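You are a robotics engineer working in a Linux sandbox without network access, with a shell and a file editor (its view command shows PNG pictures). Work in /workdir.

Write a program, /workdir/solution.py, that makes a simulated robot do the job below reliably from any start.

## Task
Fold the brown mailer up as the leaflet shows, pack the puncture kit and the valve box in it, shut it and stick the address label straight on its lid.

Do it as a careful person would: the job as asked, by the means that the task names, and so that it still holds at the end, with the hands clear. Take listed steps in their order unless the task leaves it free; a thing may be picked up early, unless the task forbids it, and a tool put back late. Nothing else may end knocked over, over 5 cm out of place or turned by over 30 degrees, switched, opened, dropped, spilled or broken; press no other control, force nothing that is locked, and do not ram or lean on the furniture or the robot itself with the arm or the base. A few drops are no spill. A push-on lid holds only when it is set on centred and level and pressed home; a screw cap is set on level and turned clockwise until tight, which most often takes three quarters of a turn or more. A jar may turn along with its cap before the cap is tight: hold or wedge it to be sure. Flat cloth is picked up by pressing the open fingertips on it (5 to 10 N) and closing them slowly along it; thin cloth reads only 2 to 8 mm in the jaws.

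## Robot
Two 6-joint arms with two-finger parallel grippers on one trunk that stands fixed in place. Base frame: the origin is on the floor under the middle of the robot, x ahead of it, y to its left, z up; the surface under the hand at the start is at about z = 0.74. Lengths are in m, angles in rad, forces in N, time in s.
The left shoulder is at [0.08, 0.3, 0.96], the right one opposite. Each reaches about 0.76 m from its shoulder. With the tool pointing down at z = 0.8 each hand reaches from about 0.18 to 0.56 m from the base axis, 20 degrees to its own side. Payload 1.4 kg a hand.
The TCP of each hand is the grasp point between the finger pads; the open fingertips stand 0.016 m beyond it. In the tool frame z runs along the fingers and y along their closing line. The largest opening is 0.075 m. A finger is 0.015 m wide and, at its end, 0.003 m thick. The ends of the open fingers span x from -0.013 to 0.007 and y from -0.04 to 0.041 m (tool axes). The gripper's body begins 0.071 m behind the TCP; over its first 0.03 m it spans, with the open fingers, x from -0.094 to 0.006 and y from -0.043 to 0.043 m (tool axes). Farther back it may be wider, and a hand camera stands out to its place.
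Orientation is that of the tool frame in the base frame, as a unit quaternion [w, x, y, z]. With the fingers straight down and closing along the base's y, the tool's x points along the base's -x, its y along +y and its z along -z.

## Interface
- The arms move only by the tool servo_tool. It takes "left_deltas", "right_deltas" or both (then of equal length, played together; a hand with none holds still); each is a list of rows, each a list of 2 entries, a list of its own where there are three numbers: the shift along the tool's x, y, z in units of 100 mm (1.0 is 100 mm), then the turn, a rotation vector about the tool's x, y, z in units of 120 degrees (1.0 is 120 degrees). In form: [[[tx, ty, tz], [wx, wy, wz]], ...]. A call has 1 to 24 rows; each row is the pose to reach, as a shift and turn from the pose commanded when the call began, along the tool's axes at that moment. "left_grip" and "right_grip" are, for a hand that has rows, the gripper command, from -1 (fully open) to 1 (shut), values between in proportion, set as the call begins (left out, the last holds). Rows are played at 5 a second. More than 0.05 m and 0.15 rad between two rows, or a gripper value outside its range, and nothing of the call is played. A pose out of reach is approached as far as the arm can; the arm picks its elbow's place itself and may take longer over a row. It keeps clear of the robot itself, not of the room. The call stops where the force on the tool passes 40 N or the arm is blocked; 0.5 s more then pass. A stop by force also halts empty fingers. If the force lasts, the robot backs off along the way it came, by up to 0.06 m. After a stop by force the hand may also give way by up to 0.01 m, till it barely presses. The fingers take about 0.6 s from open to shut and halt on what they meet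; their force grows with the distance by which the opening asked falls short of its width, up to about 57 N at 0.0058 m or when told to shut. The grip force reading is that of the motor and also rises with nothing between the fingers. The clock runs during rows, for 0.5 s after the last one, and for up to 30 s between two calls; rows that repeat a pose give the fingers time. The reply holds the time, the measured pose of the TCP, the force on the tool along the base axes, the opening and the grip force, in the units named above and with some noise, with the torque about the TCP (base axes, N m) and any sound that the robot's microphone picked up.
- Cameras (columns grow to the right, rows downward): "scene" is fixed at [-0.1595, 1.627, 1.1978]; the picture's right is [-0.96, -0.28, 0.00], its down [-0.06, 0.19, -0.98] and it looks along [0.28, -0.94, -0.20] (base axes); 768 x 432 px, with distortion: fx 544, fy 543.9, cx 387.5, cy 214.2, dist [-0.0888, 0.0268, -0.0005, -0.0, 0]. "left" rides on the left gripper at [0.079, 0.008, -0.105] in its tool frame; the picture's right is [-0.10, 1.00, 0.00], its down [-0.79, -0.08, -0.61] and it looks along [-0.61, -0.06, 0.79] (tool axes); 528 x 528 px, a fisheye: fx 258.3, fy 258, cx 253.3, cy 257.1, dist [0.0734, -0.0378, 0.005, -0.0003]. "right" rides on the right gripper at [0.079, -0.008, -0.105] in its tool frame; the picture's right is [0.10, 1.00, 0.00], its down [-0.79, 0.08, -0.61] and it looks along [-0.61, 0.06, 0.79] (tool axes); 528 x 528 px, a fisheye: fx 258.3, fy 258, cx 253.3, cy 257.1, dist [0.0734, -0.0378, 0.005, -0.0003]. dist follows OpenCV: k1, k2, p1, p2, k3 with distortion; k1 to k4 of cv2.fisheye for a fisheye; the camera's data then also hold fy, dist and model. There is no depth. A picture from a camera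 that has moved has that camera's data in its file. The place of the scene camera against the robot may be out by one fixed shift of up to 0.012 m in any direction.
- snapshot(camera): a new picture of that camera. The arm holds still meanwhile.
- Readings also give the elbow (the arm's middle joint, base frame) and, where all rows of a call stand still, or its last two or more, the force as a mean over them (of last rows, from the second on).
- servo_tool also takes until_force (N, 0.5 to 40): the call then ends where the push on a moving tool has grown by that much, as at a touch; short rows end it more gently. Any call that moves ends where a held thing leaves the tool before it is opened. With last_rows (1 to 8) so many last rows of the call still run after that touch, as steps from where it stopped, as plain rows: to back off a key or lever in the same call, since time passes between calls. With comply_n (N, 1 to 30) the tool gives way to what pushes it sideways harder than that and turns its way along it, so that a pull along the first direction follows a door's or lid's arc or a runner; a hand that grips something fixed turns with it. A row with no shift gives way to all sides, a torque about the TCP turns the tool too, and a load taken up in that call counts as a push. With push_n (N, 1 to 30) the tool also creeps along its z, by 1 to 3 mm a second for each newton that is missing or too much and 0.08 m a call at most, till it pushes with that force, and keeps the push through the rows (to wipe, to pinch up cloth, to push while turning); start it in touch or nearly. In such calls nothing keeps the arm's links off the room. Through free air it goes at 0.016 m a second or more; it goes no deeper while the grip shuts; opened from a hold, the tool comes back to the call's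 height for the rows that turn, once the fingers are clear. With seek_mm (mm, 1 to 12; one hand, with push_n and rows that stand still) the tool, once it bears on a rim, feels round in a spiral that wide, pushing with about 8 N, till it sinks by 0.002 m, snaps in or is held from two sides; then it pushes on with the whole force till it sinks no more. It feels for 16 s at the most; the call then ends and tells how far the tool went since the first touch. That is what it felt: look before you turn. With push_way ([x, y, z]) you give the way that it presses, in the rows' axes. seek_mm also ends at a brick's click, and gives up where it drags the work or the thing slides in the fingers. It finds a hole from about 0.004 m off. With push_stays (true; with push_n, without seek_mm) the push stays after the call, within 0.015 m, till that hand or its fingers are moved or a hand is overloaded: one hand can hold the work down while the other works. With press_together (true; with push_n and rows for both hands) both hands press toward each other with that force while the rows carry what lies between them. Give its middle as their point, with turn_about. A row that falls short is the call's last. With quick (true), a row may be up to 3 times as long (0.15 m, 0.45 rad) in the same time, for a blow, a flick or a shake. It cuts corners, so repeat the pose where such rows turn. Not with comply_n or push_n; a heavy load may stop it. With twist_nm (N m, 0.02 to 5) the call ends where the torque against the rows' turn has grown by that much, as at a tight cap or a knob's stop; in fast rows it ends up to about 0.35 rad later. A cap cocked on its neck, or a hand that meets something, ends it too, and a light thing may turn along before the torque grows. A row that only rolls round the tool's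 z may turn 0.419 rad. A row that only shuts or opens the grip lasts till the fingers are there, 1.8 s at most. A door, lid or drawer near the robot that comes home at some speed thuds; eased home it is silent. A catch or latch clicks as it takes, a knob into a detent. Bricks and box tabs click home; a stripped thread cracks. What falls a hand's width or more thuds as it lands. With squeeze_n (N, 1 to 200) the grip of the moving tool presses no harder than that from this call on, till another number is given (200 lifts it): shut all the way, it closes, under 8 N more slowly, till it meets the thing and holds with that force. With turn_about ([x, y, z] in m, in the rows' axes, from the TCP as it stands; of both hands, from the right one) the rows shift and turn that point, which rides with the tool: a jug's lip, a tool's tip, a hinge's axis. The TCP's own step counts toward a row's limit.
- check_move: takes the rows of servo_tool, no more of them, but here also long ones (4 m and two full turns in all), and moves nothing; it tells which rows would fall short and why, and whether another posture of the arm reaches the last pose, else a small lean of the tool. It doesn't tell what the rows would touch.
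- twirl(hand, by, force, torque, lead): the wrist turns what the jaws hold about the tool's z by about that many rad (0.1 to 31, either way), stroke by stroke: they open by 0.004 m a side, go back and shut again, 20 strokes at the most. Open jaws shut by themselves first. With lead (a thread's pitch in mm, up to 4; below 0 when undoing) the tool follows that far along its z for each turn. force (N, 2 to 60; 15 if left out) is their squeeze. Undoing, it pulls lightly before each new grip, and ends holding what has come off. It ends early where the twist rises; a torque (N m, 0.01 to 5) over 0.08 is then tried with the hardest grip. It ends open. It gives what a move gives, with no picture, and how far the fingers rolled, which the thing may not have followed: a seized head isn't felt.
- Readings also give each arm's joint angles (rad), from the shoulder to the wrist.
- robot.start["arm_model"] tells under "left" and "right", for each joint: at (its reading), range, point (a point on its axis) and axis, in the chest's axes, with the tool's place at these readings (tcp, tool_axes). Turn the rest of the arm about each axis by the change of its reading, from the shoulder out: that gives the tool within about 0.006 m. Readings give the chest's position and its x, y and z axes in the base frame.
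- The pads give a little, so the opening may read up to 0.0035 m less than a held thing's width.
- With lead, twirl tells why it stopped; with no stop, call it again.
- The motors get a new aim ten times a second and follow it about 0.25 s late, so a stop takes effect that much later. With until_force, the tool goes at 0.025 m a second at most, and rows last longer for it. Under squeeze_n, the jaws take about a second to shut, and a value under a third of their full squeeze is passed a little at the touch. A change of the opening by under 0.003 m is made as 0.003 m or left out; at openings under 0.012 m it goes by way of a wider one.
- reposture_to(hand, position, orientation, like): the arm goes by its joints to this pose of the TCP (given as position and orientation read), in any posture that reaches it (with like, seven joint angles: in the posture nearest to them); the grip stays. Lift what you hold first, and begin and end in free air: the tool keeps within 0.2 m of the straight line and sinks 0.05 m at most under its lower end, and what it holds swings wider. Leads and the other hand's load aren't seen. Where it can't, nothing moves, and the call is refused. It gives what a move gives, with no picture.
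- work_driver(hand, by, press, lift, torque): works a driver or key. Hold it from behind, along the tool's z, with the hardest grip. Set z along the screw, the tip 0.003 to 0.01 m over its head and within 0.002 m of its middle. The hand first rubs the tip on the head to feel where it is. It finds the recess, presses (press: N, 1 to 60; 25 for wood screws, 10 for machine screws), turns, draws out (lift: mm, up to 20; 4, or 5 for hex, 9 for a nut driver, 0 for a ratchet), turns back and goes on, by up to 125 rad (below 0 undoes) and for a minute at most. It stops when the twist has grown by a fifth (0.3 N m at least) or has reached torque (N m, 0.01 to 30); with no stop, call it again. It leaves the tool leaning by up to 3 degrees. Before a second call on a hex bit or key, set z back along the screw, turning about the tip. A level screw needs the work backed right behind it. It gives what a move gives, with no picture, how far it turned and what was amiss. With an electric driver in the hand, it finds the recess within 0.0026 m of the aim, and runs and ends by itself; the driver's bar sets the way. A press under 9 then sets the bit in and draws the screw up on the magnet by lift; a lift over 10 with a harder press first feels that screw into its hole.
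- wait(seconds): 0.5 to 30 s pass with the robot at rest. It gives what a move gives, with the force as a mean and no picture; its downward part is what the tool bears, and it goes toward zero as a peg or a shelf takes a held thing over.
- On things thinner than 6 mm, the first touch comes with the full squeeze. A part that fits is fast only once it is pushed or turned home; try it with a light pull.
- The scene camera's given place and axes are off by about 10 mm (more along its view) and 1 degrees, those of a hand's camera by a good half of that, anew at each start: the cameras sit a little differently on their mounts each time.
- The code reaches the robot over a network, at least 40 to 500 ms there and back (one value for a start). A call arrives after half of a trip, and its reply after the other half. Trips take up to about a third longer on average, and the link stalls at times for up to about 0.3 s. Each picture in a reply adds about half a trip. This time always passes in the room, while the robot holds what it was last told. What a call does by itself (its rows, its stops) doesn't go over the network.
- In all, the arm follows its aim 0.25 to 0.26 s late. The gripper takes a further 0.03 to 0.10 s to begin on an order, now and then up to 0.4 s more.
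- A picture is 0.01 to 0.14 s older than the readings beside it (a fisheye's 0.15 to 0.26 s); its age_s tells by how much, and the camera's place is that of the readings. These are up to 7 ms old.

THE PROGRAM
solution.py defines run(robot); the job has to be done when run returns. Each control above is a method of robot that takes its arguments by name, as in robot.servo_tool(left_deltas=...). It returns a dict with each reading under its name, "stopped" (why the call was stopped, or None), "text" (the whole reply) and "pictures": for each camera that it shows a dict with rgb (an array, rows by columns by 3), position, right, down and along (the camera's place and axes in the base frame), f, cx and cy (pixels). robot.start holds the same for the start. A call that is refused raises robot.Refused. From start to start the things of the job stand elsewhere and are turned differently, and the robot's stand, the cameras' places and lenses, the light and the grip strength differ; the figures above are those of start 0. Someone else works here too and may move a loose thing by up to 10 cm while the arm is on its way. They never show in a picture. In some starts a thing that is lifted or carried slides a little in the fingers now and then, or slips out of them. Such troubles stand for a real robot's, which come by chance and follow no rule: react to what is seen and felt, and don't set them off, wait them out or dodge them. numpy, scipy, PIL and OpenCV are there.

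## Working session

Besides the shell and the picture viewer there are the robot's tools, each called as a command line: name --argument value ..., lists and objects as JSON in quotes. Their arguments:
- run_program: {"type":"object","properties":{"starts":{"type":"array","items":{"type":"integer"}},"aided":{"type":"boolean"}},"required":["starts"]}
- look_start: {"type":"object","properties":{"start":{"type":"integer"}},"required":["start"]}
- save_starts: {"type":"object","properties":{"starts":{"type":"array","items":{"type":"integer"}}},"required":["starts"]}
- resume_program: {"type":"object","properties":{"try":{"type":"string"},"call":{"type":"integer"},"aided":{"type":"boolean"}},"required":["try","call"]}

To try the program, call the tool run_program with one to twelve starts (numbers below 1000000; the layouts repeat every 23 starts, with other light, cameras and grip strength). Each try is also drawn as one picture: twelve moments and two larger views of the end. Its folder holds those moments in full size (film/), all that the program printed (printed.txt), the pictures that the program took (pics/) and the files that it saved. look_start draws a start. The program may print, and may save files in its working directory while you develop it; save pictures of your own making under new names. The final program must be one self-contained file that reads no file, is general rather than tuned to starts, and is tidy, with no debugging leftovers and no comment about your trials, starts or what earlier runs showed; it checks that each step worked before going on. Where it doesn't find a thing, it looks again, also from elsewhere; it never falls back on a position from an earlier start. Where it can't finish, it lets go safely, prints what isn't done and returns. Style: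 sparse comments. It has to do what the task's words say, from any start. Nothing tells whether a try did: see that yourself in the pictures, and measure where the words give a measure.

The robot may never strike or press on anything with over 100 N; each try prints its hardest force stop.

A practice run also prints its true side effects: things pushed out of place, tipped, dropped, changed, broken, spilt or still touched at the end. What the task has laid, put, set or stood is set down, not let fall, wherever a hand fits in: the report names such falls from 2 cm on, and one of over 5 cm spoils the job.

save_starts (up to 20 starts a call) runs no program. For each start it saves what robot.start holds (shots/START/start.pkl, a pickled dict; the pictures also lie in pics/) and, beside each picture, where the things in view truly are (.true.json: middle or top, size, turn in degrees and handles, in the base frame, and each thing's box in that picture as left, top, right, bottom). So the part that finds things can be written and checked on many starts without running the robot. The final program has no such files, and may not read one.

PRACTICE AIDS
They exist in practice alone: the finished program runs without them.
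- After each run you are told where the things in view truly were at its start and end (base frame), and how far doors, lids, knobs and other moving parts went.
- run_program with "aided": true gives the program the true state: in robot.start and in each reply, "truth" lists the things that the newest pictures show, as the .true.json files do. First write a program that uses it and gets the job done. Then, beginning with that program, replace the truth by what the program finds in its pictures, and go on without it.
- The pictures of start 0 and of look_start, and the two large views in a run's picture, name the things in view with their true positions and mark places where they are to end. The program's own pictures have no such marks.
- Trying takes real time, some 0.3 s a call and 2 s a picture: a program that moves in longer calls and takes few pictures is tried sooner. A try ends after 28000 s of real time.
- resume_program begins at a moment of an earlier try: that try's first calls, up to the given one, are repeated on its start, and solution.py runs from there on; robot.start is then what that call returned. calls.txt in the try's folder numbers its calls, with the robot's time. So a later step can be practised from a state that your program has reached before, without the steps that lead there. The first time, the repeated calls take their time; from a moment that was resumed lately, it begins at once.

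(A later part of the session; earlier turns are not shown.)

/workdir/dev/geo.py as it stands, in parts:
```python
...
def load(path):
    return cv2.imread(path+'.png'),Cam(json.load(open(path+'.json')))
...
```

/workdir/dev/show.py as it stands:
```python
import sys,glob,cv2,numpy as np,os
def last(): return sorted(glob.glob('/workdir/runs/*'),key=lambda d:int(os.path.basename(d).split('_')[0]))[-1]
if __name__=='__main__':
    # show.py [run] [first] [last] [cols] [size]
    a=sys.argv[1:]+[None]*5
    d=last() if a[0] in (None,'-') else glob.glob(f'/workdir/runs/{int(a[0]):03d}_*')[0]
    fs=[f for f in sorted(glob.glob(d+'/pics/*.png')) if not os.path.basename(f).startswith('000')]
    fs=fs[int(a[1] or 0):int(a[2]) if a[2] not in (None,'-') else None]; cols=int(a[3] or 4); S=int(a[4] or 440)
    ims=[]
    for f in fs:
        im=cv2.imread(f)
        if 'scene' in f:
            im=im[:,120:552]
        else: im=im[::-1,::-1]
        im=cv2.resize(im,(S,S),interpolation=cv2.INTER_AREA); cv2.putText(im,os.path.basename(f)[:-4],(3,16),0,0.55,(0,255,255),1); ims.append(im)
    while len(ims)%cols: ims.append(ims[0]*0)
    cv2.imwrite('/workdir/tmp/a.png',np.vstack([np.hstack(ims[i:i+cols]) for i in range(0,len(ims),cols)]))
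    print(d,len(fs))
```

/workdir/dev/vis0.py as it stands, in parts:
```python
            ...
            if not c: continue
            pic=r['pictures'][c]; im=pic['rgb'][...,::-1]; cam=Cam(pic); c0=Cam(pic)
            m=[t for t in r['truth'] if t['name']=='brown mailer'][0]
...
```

```bash
cd /workdir; grep -v 'head pan' runs/006_start10/log.txt | sed -n '70,86p' | cut -c1-200; grep '!!' runs/006_start10/log.txt | sort | uniq -c | cut -c1-300; python3 -c "
import pickle
for s in (8,10,3): print([l for l in pickle.load(open(f'shots/{s}/start.pkl','rb'))['text'].split('\n') if not l.startswith(('left','right'))])"
```

```text
69 right tip [ 0.296  -0.0073  0.7437] err mm [ 0.8  2.6 13.7] deg [ 0.3 -0.7  0.4] F [-1.9, -2.5, 8.7] gap 0.0
70 snap right {} [([0.295, -0.01, 0.741], -76.0, 0)]
71 right tip [ 0.2951 -0.0063  0.7424] err mm [ 0.1  3.4 32.4] deg [1.1 0.2 0.4] F [-3.7, -7.0, 22.9] gap 0.0
72 snap right {} [([0.295, -0.01, 0.741], -76.0, 0)]
73 right tip [ 0.2926 -0.0125  0.8048] err mm [-2.2 -2.5 -5.1] deg [-0.1  0.6  0.3] F [1.0, 0.0, -2.4] gap 0.0
74 right tip [ 0.2941 -0.0107  0.7862] err mm [0.5 0.2 7.2] deg [-2.7  6.5 -1.6] F [1.1, 0.8, -0.9] gap 0.0
75 snap right {} [([0.295, -0.01, 0.742], -76.0, 0)]
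76 right tip [ 0.2935 -0.0114  0.7857] err mm [-0.6 -0.7 49.5] deg [-0.   0.1  0. ] F [1.5, 0.7, -0.7] gap 0.0
77 snap right {} [([0.295, -0.01, 0.742], -76.0, 0)]
78 right tip [ 0.2935 -0.0114  0.7857] err mm [ 0.  0. 20.] deg [0. 0. 0.] F [2.2, 0.6, -0.5] gap 0.0
79 snap right {} [([0.295, -0.01, 0.742], -76.0, 0)]
80 right tip [ 0.2916 -0.0148  0.8822] err mm [-1.9 -3.4 -3.4] deg [-0.2 -0.   0.2] F [-0.5, -1.9, -1.3] gap 0.0
81 right tip [ 0.2914 -0.0139  0.9826] err mm [-2.1 -2.5 -3.1] deg [-0.4 -0.3  0.8] F [-0.7, -0.6, -1.6] gap 0.0
82 right tip [ 0.3    -0.4168  0.9808] err mm [-0.4  3.1  0.8] deg [ 0.3 -1.3  0.5] F [-3.1, 1.7, -2.5] gap 0.0
83 left tip [ 0.2942 -0.0084  0.8915] err mm [-0.8  1.8  1.5] deg [-0.6  0.1 -0.2] F [-3.0, 2.6, -0.7] gap 0.0
84 left tip [ 0.3556 -0.0533  0.8207] err mm [-1.5  3.3  3. ] deg [ 0.5 -0.3 -0.7] F [-2.4, 1.1, -0.2] gap 0.0749
85 snap left {} [([0.295, -0.01, 0.742], -76.0, 0)]
      1    !! None ["left hand out of reach, approached as far as the arm can: row 1 (row 1: the arm would meet the robot's body; short by 0.021 m and 0.0 rad)", 'head pan, tilt: [-0.148, 1.15]']
      1    !! None ["left hand out of reach, approached as far as the arm can: row 1 (row 1: the arm would meet the robot's body; short by 0.027 m and 0.0 rad)", 'head pan, tilt: [-0.148, 1.15]']
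      1    !! None ["left hand out of reach, approached as far as the arm can: row 4 (row 4: the arm would meet the robot's body; short by 0.01 m and 0.105 rad)", 'head pan, tilt: [-0.148, 1.15]']
      1    !! None ["right hand out of reach, approached as far as the arm can: row 1 (row 1: the arm would meet the robot's body; short by 0.02 m and 0.0 rad)", 'head pan, tilt: [-0.148, 1.15]']
      1    !! None ["right hand out of reach, approached as far as the arm can: row 1 (row 1: the arm would meet the robot's body; short by 0.025 m and 0.0 rad)", 'head pan, tilt: [-0.148, 1.15]']
      1    !! None ["right hand out of reach, approached as far as the arm can: row 4 (row 4: the arm would meet the robot's body; short by 0.01 m and 0.105 rad)", 'head pan, tilt: [-0.148, 1.15]']
    113    !! None ['head pan, tilt: [-0.148, 1.15]']
['time_s: 0.0', 'chest position: [-0.0003, -0.0001, 0.96]', 'chest axes: [[1.0, 0.0, 0.0], [0.0, 1.0, 0.0], [0.0, 0.0, 1.0]]', 'head pan, tilt: [0.131, 1.131]']
['time_s: 0.0', 'chest position: [-0.0, 0.0, 0.9601]', 'chest axes: [[1.0, 0.0, 0.0], [0.0, 1.0, 0.0], [0.0, 0.0, 1.0]]', 'head pan, tilt: [-0.148, 1.15]']
['time_s: 0.0', 'chest position: [0.0, 0.0002, 0.96]', 'chest axes: [[1.0, 0.0004, 0.0], [-0.0004, 1.0, 0.0], [0.0, 0.0, 1.0]]']
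```

```bash
cd /workdir
cd dev; cat > p1_arm.py <<'EOF'
"""Fold the mailer, pack it, shut it and label it."""
import cv2
import numpy as np
from scipy.ndimage import map_coordinates
from scipy.spatial.transform import Rotation

MM = 1e-3
TABLE = 0.74
HANDS = ("left", "right")
UP = np.array([0.0, 0.0, 1.0])
DOWN = np.diag([-1.0, 1.0, -1.0])


class GiveUp(Exception):
    pass


def vec(*a):
    return np.array(a, float)


def norm(v):
    return np.linalg.norm(v, axis=-1)


def unit(v):
    return v / np.maximum(norm(v), 1e-12)[..., None]


def rx(a):
    c, s = np.cos(a), np.sin(a)
    return np.array([[1, 0, 0], [0, c, -s], [0, s, c]])


def ry(a):
    c, s = np.cos(a), np.sin(a)
    return np.array([[c, 0, s], [0, 1, 0], [-s, 0, c]])


def rz(a):
    c, s = np.cos(a), np.sin(a)
    return np.array([[c, -s, 0], [s, c, 0], [0, 0, 1]])


def rot(w):
    return cv2.Rodrigues(np.asarray(w, float))[0]


def rotvec(R):
    return Rotation.from_matrix(R).as_rotvec()


rad, deg = np.radians, np.degrees


# ---------------------------------------------------------------- arms

UPPER, FORE, BEND, WRIST = 0.264, 0.25224, 0.24017, 0.0739
TIP = vec(0, 0, 0.016)
HAND = vec(0.044, 0, 0.1666) + TIP
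LOW = vec(-2.58, -1.535, 0.035, -1.535, 0.035, -2.059)
HIGH = vec(3.02, 2.059, 3.054, 1.535, 3.106, 2.059)
STIFFNESS = vec(80, 80, 80, 14, 20, 10)
FRICTION = vec(4.2, 12, 10, 6.5, 5.5, 6) * 1e-3
# Per arm: joint offsets, sag, backlash, camera shift, camera turn.
CAL_MEAN = np.r_[np.zeros(6), 0, 1.3e-3, 2e-3, 0.013, 0.015, 0, 3e-3, 1e-3, 1e-3, 3e-3, 2e-3, 7e-3, np.zeros(6)]
CAL_SD = np.r_[[0.03] * 6, 1e-5, 1e-3, 2e-3, 8e-3, 0.01, 1e-5, [2e-3] * 5, 3e-3, [3.5e-3] * 3, [7e-3] * 3]


def forward(side, q):
    """Fingertip pose for joint angles q; side is 1 (left) or -1 (right)."""
    Z = rz(-side * q[0])
    a, b, c = q[1], q[1] + q[2] - BEND, q[1] + q[2] + q[3]
    R = Z @ ry(c) @ rx(-side * (q[4] - np.pi / 2)) @ rz(-side * q[5])
    w = vec(0.02 + UPPER * np.sin(a) + FORE * np.sin(b) + WRIST * np.sin(c), 0,
            UPPER * np.cos(a) + FORE * np.cos(b) + WRIST * np.cos(c))
    return vec(0.06, 0.3 * side, 0.96) + Z @ w + R @ HAND, R


def inverse(side, tip, R):
    w = tip - R @ HAND - vec(0.06, 0.3 * side, 0.96)
    heading = np.arctan2(w[1], w[0])
    B = rz(-heading) @ R
    c = np.arctan2(B[0, 2], B[2, 2]) % (2 * np.pi)
    C = ry(-c) @ B
    r, z = np.hypot(w[0], w[1]) - 0.02 - WRIST * np.sin(c), w[2] - WRIST * np.cos(c)
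    k = (r * r + z * z - UPPER ** 2 - FORE ** 2) / (2 * UPPER * FORE)
    if abs(k) > 1:
        return None
    e = np.arccos(k)
    a = np.arctan2(r, z) - np.arctan2(FORE * np.sin(e), UPPER + FORE * np.cos(e))
    return vec(-side * heading, a, e + BEND, c - a - e - BEND,
               np.pi / 2 - side * np.arctan2(-C[1, 2], C[2, 2]), -side * np.arctan2(-C[0, 1], C[0, 0]))


def joint_axes(side, q):
    """A point on each joint's axis, and the axes."""
    Z = rz(-side * q[0])
    tip, R = forward(side, q)
    foot = vec(0.06, 0.3 * side, 0.96)
    shoulder = foot + 0.02 * Z[:, 0]
    elbow = shoulder + UPPER * (Z @ ry(q[1]))[:, 2]
    A = Z @ ry(q[1] + q[2] + q[3])
    wrist = tip - R @ HAND
    points = np.array([foot, shoulder, elbow, wrist - WRIST * A[:, 2], wrist, wrist])
    return points, np.array([-side * UP, Z[:, 1], Z[:, 1], Z[:, 1], -side * A[:, 0], -side * R[:, 2]])


def jacobian(side, q, point):
    points, axes = joint_axes(side, q)
    return np.cross(axes, point - points).T


def gravity_torque(side, q):
    points, axes = joint_axes(side, q)
    tip, R = forward(side, q)
    centres = [(points[k] + points[k + 1]) / 2 for k in (1, 2, 3)] + [points[4], tip + R @ vec(-0.044, 0, -0.126)]
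    torque = np.zeros(6)
    for k, (mass, centre) in enumerate(zip((1.47, 0.98, 0.47, 0.4, 0.8), centres)):
        torque[:k + 2] += 9.81 * mass * np.cross(axes, centre - points)[:k + 2, 2]
    return torque


class Arm:
    def __init__(self, name, start):
        self.name, self.side = name, 1 if name == "left" else -1
        self.cal = CAL_MEAN.copy()
        self.way = np.zeros(6)
        self.bias = np.zeros(6)
        self.lead = np.zeros(6)
        self.push = np.zeros(3)
        self.grip = -1.0
        model, picture = start["arm_model"][name], start["pictures"][name]
        R = Rotation.from_matrix(np.array(model["tool_axes"]).T).as_matrix()
        tip = np.array(model["tcp"]) + vec(0, 0, 0.96) + R @ TIP
        self.command = tip, R
        self.q = inverse(self.side, tip, R)
        self.aim = self.command
        view = View(picture)
        self.mount = R.T @ (view.p - tip), R.T @ view.R
        self.read(start)

    def read(self, reply):
        q = np.array(reply[self.name + "_joint angles"])[[0, 1, 3, 4, 5, 6]]
        tip, R = forward(self.side, q)
        tcp = tip - R @ TIP
        J = jacobian(self.side, q, tcp)
        q = q + J.T @ np.linalg.solve(J @ J.T + 0.02 * np.eye(3), np.array(reply[self.name + "_position"]) - tcp)
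        step = q - self.q
        self.way = np.clip(self.way + np.where(np.abs(step) > 0.0015, step / 0.005, 0), -1, 1)
        self.q = q
        self.gap = reply[self.name + "_finger_gap"]
        self.force = np.array(reply[self.name + "_force"])

    def slack(self, q, way, cal=None):
        """True joint angles less those read."""
        cal = self.cal if cal is None else cal
        return cal[:6] - cal[6:12] * gravity_torque(self.side, q) - cal[12:18] * way

    @property
    def pose(self):
        return forward(self.side, self.q + self.slack(self.q, self.way))

    @property
    def tip(self):
        return self.pose[0]

    def joints_for(self, tip, R):
        q = inverse(self.side, tip, R)
        if q is None:
            raise GiveUp(f"the {self.name} hand can't reach {np.round(tip, 3)}")
        return q - self.slack(q, 0)

    def commands(self, poses, pushes):
        """Commanded poses that make the soft, sticky joints follow the given true poses."""
        wanted = [self.joints_for(*self.aim)] + [self.joints_for(*pose) for pose in poses]
        out = []
        for k, (pose, push) in enumerate(zip(poses, pushes), 1):
            self.lead = np.clip(self.lead + (wanted[k] - wanted[k - 1]) / 0.001, -1, 1)
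            load = jacobian(self.side, wanted[k], pose[0]).T @ push
            q = wanted[k] + self.lead * (0.9 * FRICTION + self.cal[12:18]) + self.bias + load / STIFFNESS
            out.append(np.clip(q, LOW + 0.004, HIGH - 0.004))
        self.aim, self.push = poses[-1], pushes[-1]
        return [forward(self.side, q) for q in out]

    def rows(self, commands):
        tip0, R0 = self.command
        tcp0 = tip0 - R0 @ TIP
        return [[list(R0.T @ (tip - R @ TIP - tcp0) / 0.1), list(rotvec(R0.T @ R) / rad(120))] for tip, R in commands]

    def miss(self):
        """Joint angles still to go to the aim."""
        return self.joints_for(*self.aim) + self.cal[12:18] * self.way - self.q


def resample(tracks, speed, rest=1):
    """Equal-length tracks of (tip, R, push) waypoints, cut into rows that ease in and out."""
    spans = np.full(len(tracks[0]) - 1, 1e-3)
    for track in tracks:
        for k, (a, b) in enumerate(zip(track, track[1:])):
            spans[k] = max(spans[k], norm(b[0] - a[0]) / (speed / 5), norm(rotvec(a[1].T @ b[1])) / min(speed + 0.03, 0.11),
                           norm(b[2] - a[2]) / 2.5)
    marks = np.r_[0, np.cumsum(spans)]
    ramp = min(speed / 0.03, marks[-1] ** 0.5)
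    count = int(np.ceil(marks[-1] + ramp))
    pace = np.minimum(1, np.minimum(np.arange(count) + 1, count - np.arange(count)) / (ramp + 1))
    along = np.r_[np.cumsum(pace) / pace.sum() * marks[-1], [marks[-1]] * rest]
    out = []
    for track in tracks:
        rows = []
        for s in along:
            k = min(np.searchsorted(marks, s, side="right") - 1, len(spans) - 1)
            t, a, b = (s - marks[k]) / spans[k], track[k], track[k + 1]
            rows.append((a[0] + t * (b[0] - a[0]), a[1] @ rot(t * rotvec(a[1].T @ b[1])), a[2] + t * (b[2] - a[2])))
        out.append(rows)
    return out


class Body:
    """Both arms, moved in true fingertip poses."""

    def __init__(self, robot):
        self.robot = robot
        self.left, self.right = self.arms = [Arm(name, robot.start) for name in HANDS]
        self.sounds = []

    def take(self, reply):
        for arm in self.arms:
            arm.read(reply)
        self.reply = reply

    def play(self, paths, speed=0.12, grips=None, rest=1, **options):
        """paths: arm -> waypoints (tip, R[, push]); a push is the force that the fingertip is to exert."""
        arms = list(paths)
        tracks = [[(*arm.aim, arm.push)] + [(w[0], w[1], w[2] if len(w) > 2 else np.zeros(3)) for w in paths[arm]]
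                  for arm in arms]
        commands = {arm: arm.commands([r[:2] for r in rows], [r[2] for r in rows])
                    for arm, rows in zip(arms, resample(tracks, speed, rest))}
        for arm, grip in (grips or {}).items():
            arm.grip = float(np.clip(grip, -1, 1))
        return self.send(commands, **options)

    def send(self, commands, **options):
        count = len(next(iter(commands.values())))
        for part in np.array_split(np.arange(count), -(-count // 24)):
            call = dict(options)
            for arm, poses in commands.items():
                call[arm.name + "_deltas"] = arm.rows([poses[k] for k in part])
                call[arm.name + "_grip"] = arm.grip
                arm.command = poses[part[-1]]
            self.take(self.robot.servo_tool(**call))
            trace(self, list(commands))  # DEV
            if self.reply["stopped"] or "out of reach" in self.reply["text"]:
                for arm in commands:
                    self.lost(arm)
                return False
        return True

    def lost(self, arm):
        """After a call that was cut short, take the command to lie where the arm is."""
        arm.command = forward(arm.side, arm.q)
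        arm.aim, arm.push, arm.lead = arm.pose, np.zeros(3), np.zeros(6)

    def move(self, arm, tip, R=None, push=(0, 0, 0), grip=None, **options):
        R = arm.aim[1] if R is None else R
        return self.play({arm: [(tip, R, vec(*push))]}, grips=None if grip is None else {arm: grip}, **options)

    def shift(self, arm, by, **options):
        return self.move(arm, arm.aim[0] + by, **options)

    def settle(self, *arms, within=1.2 * MM, tries=3):
        """In free air: nudge each joint on through its friction till the fingertip is at its aim."""
        for _ in range(tries):
            commands = {}
            for arm in arms:
                if norm(arm.tip - arm.aim[0]) < within:
                    continue
                miss = arm.miss()
                moving = np.abs(miss) > 0.0012
                onward = moving & (np.sign(miss) == np.sign(arm.lead))
                arm.bias = np.clip(arm.bias + np.where(onward, 0.8, 0.4 * moving) * miss, -0.03, 0.03)
                arm.lead = np.where(moving, np.sign(miss), arm.lead)
                commands[arm] = arm.commands([arm.aim], [arm.push]) * 2
            if not commands:
                break
            self.send(commands)

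    def rebase(self, arm, cal):
        """A new calibration; the aim is renamed so that the arm stays put."""
        q = arm.joints_for(*arm.aim)
        arm.cal = cal
        arm.aim = forward(arm.side, q + arm.slack(q, 0))
EOF
cat > p2_eyes.py <<'EOF'


# ---------------------------------------------------------------- cameras

class View:
    """A hand camera's picture, with its fisheye model and pose."""

    def __init__(self, picture):
        self.p = np.array(picture["position"], float)
        self.R = Rotation.from_matrix(np.array([picture[k] for k in ("right", "down", "along")]).T).as_matrix()
        self.f, self.c = vec(picture["f"], picture["fy"]), vec(picture["cx"], picture["cy"])
        self.k = np.array(picture["dist"], float)
        self.rgb = cv2.GaussianBlur(np.asarray(picture["rgb"], np.float32), (0, 0), 0.7)
        self.light = self.rgb.mean(2)
        self.brown = self.rgb[..., 0] - self.rgb[..., 2]

    def stretch(self, angle):
        s = angle * angle
        return 1 + s * (self.k[0] + s * (self.k[1] + s * (self.k[2] + s * self.k[3])))

    def project(self, points):
        X = (points - self.p) @ self.R
        r = np.maximum(np.hypot(X[..., 0], X[..., 1]), 1e-12)
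        angle = np.minimum(np.arctan2(r, X[..., 2]), 1.7)
        return X[..., :2] * (angle * self.stretch(angle) / r)[..., None] * self.f + self.c

    def rays(self, pixels):
        m = (pixels - self.c) / self.f
        d = np.maximum(norm(m), 1e-9)
        angle = d
        for _ in range(6):
            angle = d / self.stretch(angle)
        return np.concatenate([m * (np.sin(angle) / d)[..., None], np.cos(angle)[..., None]], -1) @ self.R.T

    def on_level(self, pixels, z):
        d = self.rays(pixels)
        return self.p + d * ((z - self.p[2]) / np.minimum(d[..., 2], -1e-3))[..., None]

    def inside(self, pixels):
        size = vec(*self.light.shape[::-1])
        return (norm((pixels - self.c) / self.f) < 1.13) & np.all((pixels > 2) & (pixels < size - 3), -1)

    def sample(self, image, pixels):
        return map_coordinates(image, [pixels[..., 1], pixels[..., 0]], order=1)


# ---------------------------------------------------------------- the mailer's shape

CARD = 3.0


def blank_panels():
    """name: (parent, point on the crease, its axis, outline), in mm on the flat blank."""
    def both(half):
        return half + [(-x, y) for x, y in half[::-1]]

    panels = {
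        "base": (None, None, None, both([(83.2, -61.5), (83.2, 61.5)])),
        "front": ("base", (0, -61.5), (-1, 0), both([(12, -116.5), (80, -116.5), (80, -61.5)])),
        "back": ("base", (0, 61.5), (1, 0), both([(80, 61.5), (80, 116.5)])),
        "lid": ("back", (0, 116.5), (1, 0), both([(72.5, 116.5), (72.5, 236.2)])),
        "tuck": ("lid", (0, 236.2), (1, 0), both([(68, 236.2), (68, 266), (62.3, 278.4), (50, 283.8)])),
    }
    ear = [(80, 64), (136.7, 64), (136.7, 100.5), (111, 112.8), (80, 114.8)]
    sides = {
        "front_ear": ("front", 80, [(x, -y) for x, y in ear[::-1]]),
        "back_ear": ("back", 80, ear),
        "outer": ("base", 83.2, [(83.2, -61.5), (138.3, -61.5), (138.3, 61.5), (83.2, 61.5)]),
        "top": ("outer", 138.3, [(138.3, -59.5), (145.1, -59.2), (145.1, 59.2), (138.3, 59.5)]),
        "inner": ("top", 145.1, [(145.1, -59.2), (198.6, -56.5), (198.6, 56.5), (145.1, 59.2)]),
        "wing": ("lid", 72, [(72, 120), (82, 124), (94, 132.3), (106.8, 149), (117.8, 170), (118, 213), (72, 229.3)]),
    }
    for s, end in ((1, "_r"), (-1, "_l")):
        for name, (parent, x, outline) in sides.items():
            panels[name + end] = (parent + end * (parent in sides), (s * x, 0), (0, -s),
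                                  [(s * x, y) for x, y in outline[::s]])
    return panels


PANELS = blank_panels()
NAMES = list(PANELS)
INDEX = {name: k for k, name in enumerate(NAMES)}
PARENT = [INDEX.get(PANELS[name][0]) for name in NAMES]
OUTLINES = [np.array(PANELS[name][3]) * MM for name in NAMES]
MOVES_WITH = np.eye(len(NAMES), dtype=bool)
for _k, _parent in enumerate(PARENT[1:], 1):
    MOVES_WITH[_k] |= MOVES_WITH[_parent]
SLOTS = [vec(x, y, 0) * MM for x in (-77.6, 77.6) for y in (-31.5, 31.5)]


def edge_samples():
    panel, points, outward = [], [], []
    for k, outline in enumerate(OUTLINES):
        for a, b in zip(outline, np.roll(outline, -1, 0)):
            notch = NAMES[k] == "front" and abs(a[0] + b[0]) < MM and abs(a[0]) < 20 * MM
            count = 0 if notch else int(norm(b - a) / (5 * MM))
            for t in (np.arange(count) + 0.5) / max(count, 1):
                panel.append(k)
                points.append([*(a + t * (b - a)), 0])
                outward.append(unit(vec(b[1] - a[1], a[0] - b[0], 0)))
    return np.array(panel), np.array(points), np.array(outward)


EDGE_PANEL, EDGE_POINT, EDGE_OUT = edge_samples()


class Shape:
    """The mailer at state (x, y, yaw, crease angles): a rigid pose for the mid-plane of each panel."""

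    def __init__(self, state):
        self.state = state
        self.R, self.t = [rz(state[2])], [vec(state[0], state[1], TABLE + CARD / 2 * MM)]
        self.pivot, self.axis = [self.t[0]], [UP]
        for k, name in enumerate(NAMES[1:], 1):
            R, t = self.R[PARENT[k]], self.t[PARENT[k]]
            point, axis = vec(*PANELS[name][1], 0) * MM, vec(*PANELS[name][2], 0)
            turned = R @ rot(axis * state[2 + k])
            self.R.append(turned)
            self.t.append(t + R @ point - turned @ point)
            self.pivot.append(t + R @ point)
            self.axis.append(R @ axis)
        self.R, self.t, self.pivot, self.axis = map(np.array, (self.R, self.t, self.pivot, self.axis))

    def at(self, name, x, y, z=0.0):
        return self.t[INDEX[name]] + self.R[INDEX[name]] @ vec(x, y, z) * MM

    def first_hit(self, origin, rays):
        """Distance to, and number of, the first panel on each ray (-1 for none)."""
        best, which = np.full(len(rays), np.inf), np.full(len(rays), -1)
        for k, outline in enumerate(OUTLINES):
            o, d = (origin - self.t[k]) @ self.R[k], rays @ self.R[k]
            reach = -o[2] / np.where(np.abs(d[:, 2]) < 1e-9, 1e-9, d[:, 2])
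            hit = o[:2] + reach[:, None] * d[:, :2]
            along = np.roll(outline, -1, 0) - outline
            normal = np.c_[along[:, 1], -along[:, 0]]
            ok = (reach > 0) & (reach < best) & np.all(hit @ normal.T <= (outline * normal).sum(1) + 1e-12, 1)
            best[ok], which[ok] = reach[ok], k
        return best, which

    def edges(self, view):
        """Visible edge points: sample numbers, places, pixels, outward image normals, and the panel behind."""
        R = self.R[EDGE_PANEL]
        points = np.einsum("nij,nj->ni", R, EDGE_POINT) + self.t[EDGE_PANEL]
        out, up = np.einsum("nij,nj->ni", R, EDGE_OUT), R[:, :, 2]
        sight = unit(points - view.p)
        across = unit(np.cross(np.cross(out, up), sight))
        across *= np.where((across * out).sum(1) < 0, -1, 1)[:, None]
        reach, _ = self.first_hit(view.p, sight)
        seen = reach > norm(points - view.p) - 4 * MM
        points = points + up * np.sign((across * up).sum(1))[:, None] * CARD / 2 * MM
        pixels = view.project(points)
        along = view.project(points + np.cross(out, up) * MM) - pixels
        normal = unit(np.c_[along[:, 1], -along[:, 0]])
        normal *= np.sign(((view.project(points + across * MM) - pixels) * normal).sum(1))[:, None]
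        k = np.flatnonzero(seen & view.inside(pixels) & (norm(along) > 0.2))
        behind = self.first_hit(view.p, view.rays(pixels[k] + 2 * normal[k]))[1]
        further = self.first_hit(view.p, view.rays(pixels[k] + 7 * normal[k]))[1]
        return k, points[k], pixels[k], normal[k], np.where(behind < 0, further, behind)

    def motion(self, points, panels):
        """How points on the given panels move with the state."""
        swing = np.cross(self.axis[None], points[:, None] - self.pivot[None]) * MOVES_WITH[panels][..., None]
        return np.concatenate([np.broadcast_to(np.eye(3)[:2], (len(points), 2, 3)), swing], 1)


# ---------------------------------------------------------------- estimating

STATE = 2 + len(NAMES)
CAL = len(CAL_MEAN)
PLAY_SD = vec(1.5, 1.5, 1.5, 2.5, 2.5, 4) * 1e-3


def peak(score, steps):
    """Sub-step place and height of each row's maximum."""
    rows, k = np.arange(len(score)), np.clip(score.argmax(1), 1, score.shape[1] - 2)
    a, b, c = score[rows, k - 1], score[rows, k], score[rows, k + 1]
    return steps[k] + (steps[1] - steps[0]) * np.clip((a - c) / np.minimum(2 * (a - 2 * b + c), -1e-6), -1, 1), b


class Eyes:
    """One Gaussian belief over the mailer's state and both arms' calibration, refined by every picture."""

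    def __init__(self, body):
        self.body = body
        self.x = np.r_[np.zeros(STATE), CAL_MEAN, CAL_MEAN]
        self.P = np.diag(np.r_[np.full(STATE, 1e-4), CAL_SD, CAL_SD] ** 2)

    @property
    def shape(self):
        return Shape(self.x[:STATE])

    def cal_slice(self, arm):
        start = STATE + CAL * (arm.side < 0)
        return slice(start, start + CAL)

    def doubt(self, k, sd, value=None):
        self.P[k, :] = self.P[:, k] = 0
        self.P[k, k] = sd ** 2
        if value is not None:
            self.x[k] = value

    def expect(self, sd=8, **angles):
        for name, angle in angles.items():
            self.doubt(2 + INDEX[name], rad(sd), None if angle is None else rad(angle))

    def moved(self, shift=3 * MM, turn=2, pose=(None,) * 3):
        for k, sd in enumerate((shift, shift, rad(turn))):
            self.doubt(k, sd, pose[k])

    def angle(self, name):
        return deg(self.x[2 + INDEX[name]])

    def view(self, arm, picture=None):
        view = View(picture or self.body.robot.snapshot(camera=arm.name)["pictures"][arm.name])
        R = view.R @ arm.mount[1].T
        view.arm, view.way, view.gap = arm, arm.way.copy(), arm.gap
        view.q = inverse(arm.side, view.p - R @ arm.mount[0], R)
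        view.p, view.R = self.camera(view, arm.cal, np.zeros(6))
        return view

    def camera(self, view, cal, play):
        arm = view.arm
        tip, R = forward(arm.side, view.q + arm.slack(view.q, view.way, cal) + play)
        return tip + R @ (arm.mount[0] + cal[18:21]), R @ rot(cal[21:24]) @ arm.mount[1]

    def camera_motion(self, view):
        """How the camera shifts and turns with the calibration and with the joints' play."""
        points, axes = joint_axes(view.arm.side, view.q)
        joints = np.c_[np.cross(axes, view.p - points), axes].T
        R, none = view.R @ view.arm.mount[1].T, np.zeros((3, 3))
        sag = gravity_torque(view.arm.side, view.q)
        return np.hstack([joints, -joints * sag, -joints * view.way, np.vstack([R, none]), np.vstack([none, R])]), joints

    def outline_matches(self, view, shape, reach):
        """Points of the outline against the background, and the pixels where the picture has them."""
        k, points, pixels, normal, behind = shape.edges(view)
        free = behind < 0
        k, points, pixels, normal = k[free], points[free], pixels[free], normal[free]
        steps = np.arange(-reach - 3, reach + 3.1, 0.5)
        line = pixels[:, None] + normal[:, None] * steps[None, :, None]
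        brown, light = view.sample(view.brown, line), view.sample(view.light, line)
        tint = brown / (light + 8)
        card = (tint[:, :-12] > 0.3) & (light[:, :-12] > 45) & (tint[:, 12:] < 0.6 * tint[:, :-12])
        score = np.where(card & (light[:, 12:] > 0.45 * light[:, :-12]), brown[:, 4:-8] - brown[:, 8:-4], 0)
        offset, height = peak(score * np.exp(-0.5 * (steps[6:-6] / (1.5 * reach)) ** 2), steps[6:-6])
        ok = height > 8
        return EDGE_PANEL[k][ok], points[ok], normal[ok], (pixels + normal * offset[:, None])[ok]

    def fit(self, views, reaches=(12, 8, 5, 3, 3)):
        """Refine the belief so that the model's edges lie on those in the views."""
        n = len(self.x)
        prior = np.r_[self.x, np.zeros(6 * len(views))]
        info = np.diag(np.r_[np.zeros(n), np.tile(PLAY_SD ** -2, len(views))])
        info[:n, :n] = np.linalg.inv(self.P)
        x = prior.copy()

        def place(i, view):
            view.p, view.R = self.camera(view, x[self.cal_slice(view.arm)], x[n + 6 * i:n + 6 * i + 6])

        for reach in reaches:
            shape, found = Shape(x[:STATE]), []
            for i, view in enumerate(views):
                place(i, view)
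                panels, points, normal, target = self.outline_matches(view, shape, reach)
                found.append((panels, np.einsum("nji,nj->ni", shape.R[panels], points - shape.t[panels]), normal, target))
            for _ in range(3):
                shape, H, g, errors = Shape(x[:STATE]), info.copy(), info @ (x - prior), []
                for i, (view, (panels, local, normal, target)) in enumerate(zip(views, found)):
                    place(i, view)
                    points = np.einsum("nij,nj->ni", shape.R[panels], local) + shape.t[panels]
                    error = ((view.project(points) - target) * normal).sum(1)
                    slope = np.stack([((view.project(points + d) - target) * normal).sum(1) - error
                                      for d in np.eye(3) * 1e-5], 1) / 1e-5
                    by_camera = -np.c_[slope, np.cross(points - view.p, slope)]
                    by_cal, by_play = self.camera_motion(view)
                    J = np.zeros((len(points), len(x)))
                    J[:, :STATE] = np.einsum("nkj,nj->nk", shape.motion(points, panels), slope)
                    J[:, self.cal_slice(view.arm)] = by_camera @ by_cal
                    J[:, n + 6 * i:n + 6 * i + 6] = by_camera @ by_play
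                    scale = np.hypot(reach / 5, 0.4 * MM * norm(slope))
                    weight = 1 / (1 + (error / scale) ** 2) / (2 * scale) ** 2
                    H += J.T @ (J * weight[:, None])
                    g += J.T @ (weight * error)
                    errors.append(error / scale)
                x -= np.linalg.solve(H, g)
        for i, view in enumerate(views):
            place(i, view)
        self.x, self.P = x[:n], np.linalg.inv(H)[:n, :n]
        for arm in self.body.arms:
            self.body.rebase(arm, self.x[self.cal_slice(arm)].copy())
        return int((np.abs(np.concatenate(errors)) < 1.5).sum())
EOF
cat > p0_dev.py <<'EOF'


# DEV-ONLY helpers
import pickle, time
np.set_printoptions(precision=1, suppress=True, linewidth=220)
LOG = open("log.txt", "w")
REC = []
TRUTH = {}
CALLS = [0]
def log(*a): print(*a, file=LOG, flush=True)
def trace(body, arms):
    r = body.reply
    for arm in arms:
        p, R = arm.pose
        log(CALLS[0], arm.name[0], "tip", (p - [0, 0, TABLE]) * 1e3, "err", (p - arm.aim[0]) * 1e3, deg(rotvec(R @ arm.aim[1].T)), "F", arm.force, "gap %.1f" % (arm.gap * 1e3))
    extra = [l for l in r["text"].split("\n") if not l.startswith(("time_s", "left_", "right_", "chest", "left joints", "right joints", "head pan"))]
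    if extra or r["stopped"]: log("   !!", r["stopped"], extra)
TNAME = {"front wall": "front", "back wall": "back", "lid": "lid", "tuck flap": "tuck"}
for s_, e_ in (("right", "_r"), ("left", "_l")):
    for a_, b_ in (("front ear", "front_ear"), ("back ear", "back_ear"), ("outer wall", "outer"), ("wall top", "top"), ("inner wall", "inner"), ("lid wing", "wing")): TNAME[s_ + " " + a_] = b_ + e_
class Spy:
    def __init__(s, robot):
        s.robot = robot; s.start = robot.start; s.Refused = robot.Refused; s.note(robot.start)
    def note(s, r):
        for t in r.get("truth") or []: TRUTH[TNAME.get(t["name"][13:], t["name"]) if t["name"].startswith("brown") else t["name"]] = t
    def __getattr__(s, name):
        def call(**kw):
            r = getattr(s.robot, name)(**kw); CALLS[0] += 1; s.note(r)
            if name == "snapshot":
                T = r.get("truth") or []
                log(CALLS[0], "snap", kw["camera"], {TNAME[t["name"][13:]]: round(t["now"]) for t in T if abs(t.get("now", 0)) > 0.5 and t["name"][13:] in TNAME}, [(t["centre"], t["yaw"], t["tilt"]) for t in T if t["name"] == "brown mailer"])
            return r
        return call
def true_pose():
    t = TRUTH["brown mailer"]; return vec(t["centre"][0], t["centre"][1], rad(t["yaw"]))
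EOF
cat > build.sh <<'EOF'
#!/bin/bash
cd /workdir/dev
cat p1_arm.py p0_dev.py p2_eyes.py "$@" > ../solution.py
python3 -c "import ast;ast.parse(open('../solution.py').read())"
EOF
chmod +x build.sh
cat > x_common.py <<'EOF'
def M(x,y,z=0): return E.shape.at("base",x,y,z-CARD/2)
def MR(): return rz(E.x[2]+np.pi/2)
def look(arm,reaches=(12,8,5,3,3)):
    v=E.view(arm); n=E.fit([v],reaches); log('  fit',n,E.x[:2]*1e3,deg(E.x[2]),'tipM',rz(-E.x[2])@(arm.tip-M(0,0))*1e3); return v
def tool(heading=0,pitch=0,lean=0): return rz(rad(heading))@rx(rad(lean))@ry(rad(-pitch))@DOWN
def calibrate():
    E.moved(3*MM,1,true_pose())
    views=[E.view(a,B.robot.start['pictures'][a.name]) for a in B.arms]
    E.fit(views,(30,22,16,10,6,4,3))
    for a,o in ((B.right,B.left),(B.left,B.right)):
        s=a.side
        B.move(o,vec(0.3,0.36*o.side,0.95),DOWN,grip=1)
        for d,h,p,l in (((0.03,0.04,0.17),-20,5,0),((0.05,0.08,0.1),-70,15,0),((0,0.05,0.09),20,20,-20),((0,0.02,0.05),-40,20,0)):
            B.move(a,M(0,0)+vec(d[0],s*d[1],d[2]),tool(s*h,p,s*l),grip=1)
            look(a,(20,14,8,5,3,3))
        B.shift(a,vec(0,0,0.1))
    log(deg(B.left.cal[:6]),B.left.cal[18:21]*1e3,deg(B.right.cal[:6]),B.right.cal[18:21]*1e3)
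def run(robot):
    global B,E
    B=Body(Spy(robot)); E=Eyes(B)
    main()
EOF
cat > e4.py <<'EOF'
def main():
    calibrate()
    L,R=B.left,B.right
    Rl=MR()@tool(0,0,-30); off=Rl@[0,0.039,0]
    B.play({L:[(M(-215,0,50)-off,Rl)],R:[(M(20,0,100),MR()@tool(70,20))]},grips={L:-1})
    B.move(R,M(20,0,12),speed=0.06); B.settle(R); look(R)
    B.move(R,M(20,0,3),speed=0.02); B.move(R,M(20,0,3),push=(0,0,-10),speed=0.02); E.moved(); look(R)
    B.move(L,M(-206,0,10)-off,speed=0.05); B.settle(L); look(L)
    B.move(L,M(-206,0,0)-off,speed=0.02); B.shift(L,0,push=(0,0,-2.5),speed=0.02); look(L)
    u=MR()@[0,-1,0]
    B.move(L,M(-198,0,0)-off,push=u*2+[0,0,-1.5],speed=0.01); look(L)
    B.move(L,M(-198,0,0)-off,push=u*5+[0,0,-1],speed=0.01); E.view(L)
    for z in (4,10,18,30):
        B.move(L,M(-198+z*z/220,0,z)-off,push=u*3,speed=0.02); E.view(L)
    B.robot.snapshot(camera='scene')
EOF
./build.sh x_common.py e4.py
```

```text
(no output)
```

run_program --starts '[6]' --aided true

```text
start 6: the program crashed; ended at 2 s after 1 calls; force stops 0; side effects: none; picture: runs/008_start6/film.png
truly, at the start (base frame, m): brown mailer middle [0.34, 0.121, 0.741], turned -109.0 degrees; puncture kit middle [0.359, 0.399, 0.748], turned -168.0 degrees; brown mailer inside top [0.344, 0.12, 0.743], turned -109.0 degrees; valve box middle [0.493, 0.376, 0.748], turned 126.0 degrees; address label middle [0.512, -0.208, 0.815], turned -69.0 degrees; brown mailer right outer wall middle [0.304, 0.016, 0.741], turned to 0.0 degrees (shut 90.0, open 0.0); brown mailer right wall top middle [0.294, -0.013, 0.741], turned to 0.0 degrees (shut 90.0, open 0.0); brown mailer right front ear middle [0.223, 0.048, 0.741], turned to -0.0 degrees (shut 90.0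, open 0.0); brown mailer right inner wall middle [0.285, -0.042, 0.741], turned to 0.0 degrees (shut 90.0, open 0.0); brown mailer left front ear middle [0.292, 0.251, 0.741], turned to -0.0 degrees (shut 90.0, open 0.0); brown mailer right back ear middle [0.389, -0.009, 0.741], turned to 0.0 degrees (shut 90.0, open 0.0); brown mailer front wall middle [0.256, 0.15, 0.741], turned to 0.0 degrees (shut 90.0, open 0.0); brown mailer left wall top middle [0.386, 0.255, 0.741], turned to 0.0 degrees (shut 90.0, open 0.0); brown mailer left outer wall middle [0.376, 0.226, 0.741], turned to 0.0 degrees (shut 90.0, open 0.0); brown mailer left inner wall middle [0.396, 0.284, 0.741], turned to 0.0 degrees (shut 90.0, open 0.0); brown mailer back wall middle [0.425, 0.092, 0.741], turned to -0.0 degrees (shut 90.0, open 0.0)
truly, at the end (base frame, m): brown mailer middle [0.34, 0.121, 0.741], turned -109.0 degrees; puncture kit middle [0.359, 0.399, 0.748], turned -168.0 degrees; brown mailer inside top [0.344, 0.12, 0.743], turned -109.0 degrees; valve box middle [0.493, 0.376, 0.748], turned 126.0 degrees; address label middle [0.512, -0.208, 0.815], turned -69.0 degrees; brown mailer right outer wall middle [0.304, 0.016, 0.741], turned to 0.0 degrees (shut 90.0, open 0.0); brown mailer right wall top middle [0.294, -0.013, 0.741], turned to 0.0 degrees (shut 90.0, open 0.0); brown mailer right front ear middle [0.223, 0.048, 0.741], turned to -0.0 degrees (shut 90.0, open 0.0); brown mailer right inner wall middle [0.285, -0.042, 0.741], turned to 0.0 degrees (shut 90.0, open 0.0); brown mailer right back ear middle [0.389, -0.009, 0.741], turned to 0.0 degrees (shut 90.0, open 0.0); brown mailer front wall middle [0.256, 0.15, 0.741], turned to 0.0 degrees (shut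 90.0, open 0.0); brown mailer left front ear middle [0.292, 0.251, 0.741], turned to -0.0 degrees (shut 90.0, open 0.0); brown mailer left inner wall middle [0.396, 0.284, 0.741], turned to 0.0 degrees (shut 90.0, open 0.0); brown mailer left wall top middle [0.386, 0.255, 0.741], turned to 0.0 degrees (shut 90.0, open 0.0); brown mailer left outer wall middle [0.376, 0.226, 0.741], turned to 0.0 degrees (shut 90.0, open 0.0); brown mailer back wall middle [0.425, 0.092, 0.741], turned to -0.0 degrees (shut 90.0, open 0.0)
truly, parts that move: brown mailer right outer wall turns from 90 (shut) to 0 (open) degrees: 0 at the start, 0 to 0 on the way, 0 at the end; brown mailer right wall top turns from 90 (shut) to 0 (open) degrees: 0 at the start, 0 to 0 on the way, 0 at the end; brown mailer right front ear turns from 90 (shut) to 0 (open) degrees: -0 at the start, -0 to -0 on the way, -0 at the end; brown mailer right inner wall turns from 90 (shut) to 0 (open) degrees: 0 at the start, 0 to 0 on the way, 0 at the end; brown mailer left front ear turns from 90 (shut) to 0 (open) degrees: -0 at the start, -0 to -0 on the way, -0 at the end; brown mailer right back ear turns from 90 (shut) to 0 (open) degrees: 0 at the start, 0 to 0 on the way, 0 at the end; brown mailer front wall turns from 90 (shut) to 0 (open) degrees: 0 at the start, 0 to 0 on the way, 0 at the end; brown mailer left wall top turns from 90 (shut) to 0 (open) degrees: 0 at the start, 0 to 0 on the way, 0 at the end
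Traceback (most recent call last):
  File "solution.py", line 639, in run
    main()
    ~~~~^^
  File "solution.py", line 641, in main
    calibrate()
    ~~~~~~~~~^^
  File "solution.py", line 632, in calibrate
    B.move(a,M(0,0)+vec(d[0],s*d[1],d[2]),tool(s*h,p,s*l),grip=1)
    ~~~~~~^^^^^^^^^^^^^^^^^^^^^^^^^^^^^^^^^^^^^^^^^^^^^^^^^^^^^^^
  File "solution.py", line 266, in move
    return self.play({arm: [(tip, R, vec(*push))]}, grips=None if grip is None else {arm: grip}, **options)
           ~~~~~~~~~^^^^^^^^^^^^^^^^^^^^^^^^^^^^^^^^^^^^^^^^^^^^^^^^^^^^^^^^^^^^^^^^^^^^^^^^^^^^^^^^^^^^^^^
  File "solution.py", line 237, in play
    commands = {arm: arm.commands([r[:2] for r in rows], [r[2] for r in rows])
                     ~~~~~~~~~~~~^^^^^^^^^^^^^^^^^^^^^^^^^^^^^^^^^^^^^^^^^^^^^
  File "solution.py", line 176, in commands
    wanted = [self.joints_for(*self.aim)] + [self.joints_for(*pose) for pose in poses]
                                             ~~~~~~~~~~~~~~~^^^^^^^
  File "solution.py", line 171, in joints_for
    raise GiveUp(f"the {self.name} hand can't reach {np.round(tip, 3)}")
<run_path>.GiveUp: the right hand can't reach [0.4 0.1 0.9]
```

```bash
cd /workdir/dev; python3 show.py - 11; d=$(ls -d ../runs/* | tail -1); cat $d/log.txt | cut -c1-150
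```

```text
1 l tip [300.1 359.1 209.9] err [ 0.1 -0.9 -0.1] [-0.2  0.1  0.2] F [-1.9 -1.4 -1.5] gap 0.0Traceback (most recent call last):
  File "/workdir/dev/show.py", line 17, in <module>
    cv2.imwrite('/workdir/tmp/a.png',np.vstack([np.hstack(ims[i:i+cols]) for i in range(0,len(ims),cols)]))
                                     ~~~~~~~~~^^^^^^^^^^^^^^^^^^^^^^^^^^^^^^^^^^^^^^^^^^^^^^^^^^^^^^^^^^^^
    return _nx.concatenate(arrs, 0, dtype=dtype, casting=casting)
           ~~~~~~~~~~~~~~~^^^^^^^^^^^^^^^^^^^^^^^^^^^^^^^^^^^^^^^
ValueError: need at least one array to concatenate
```

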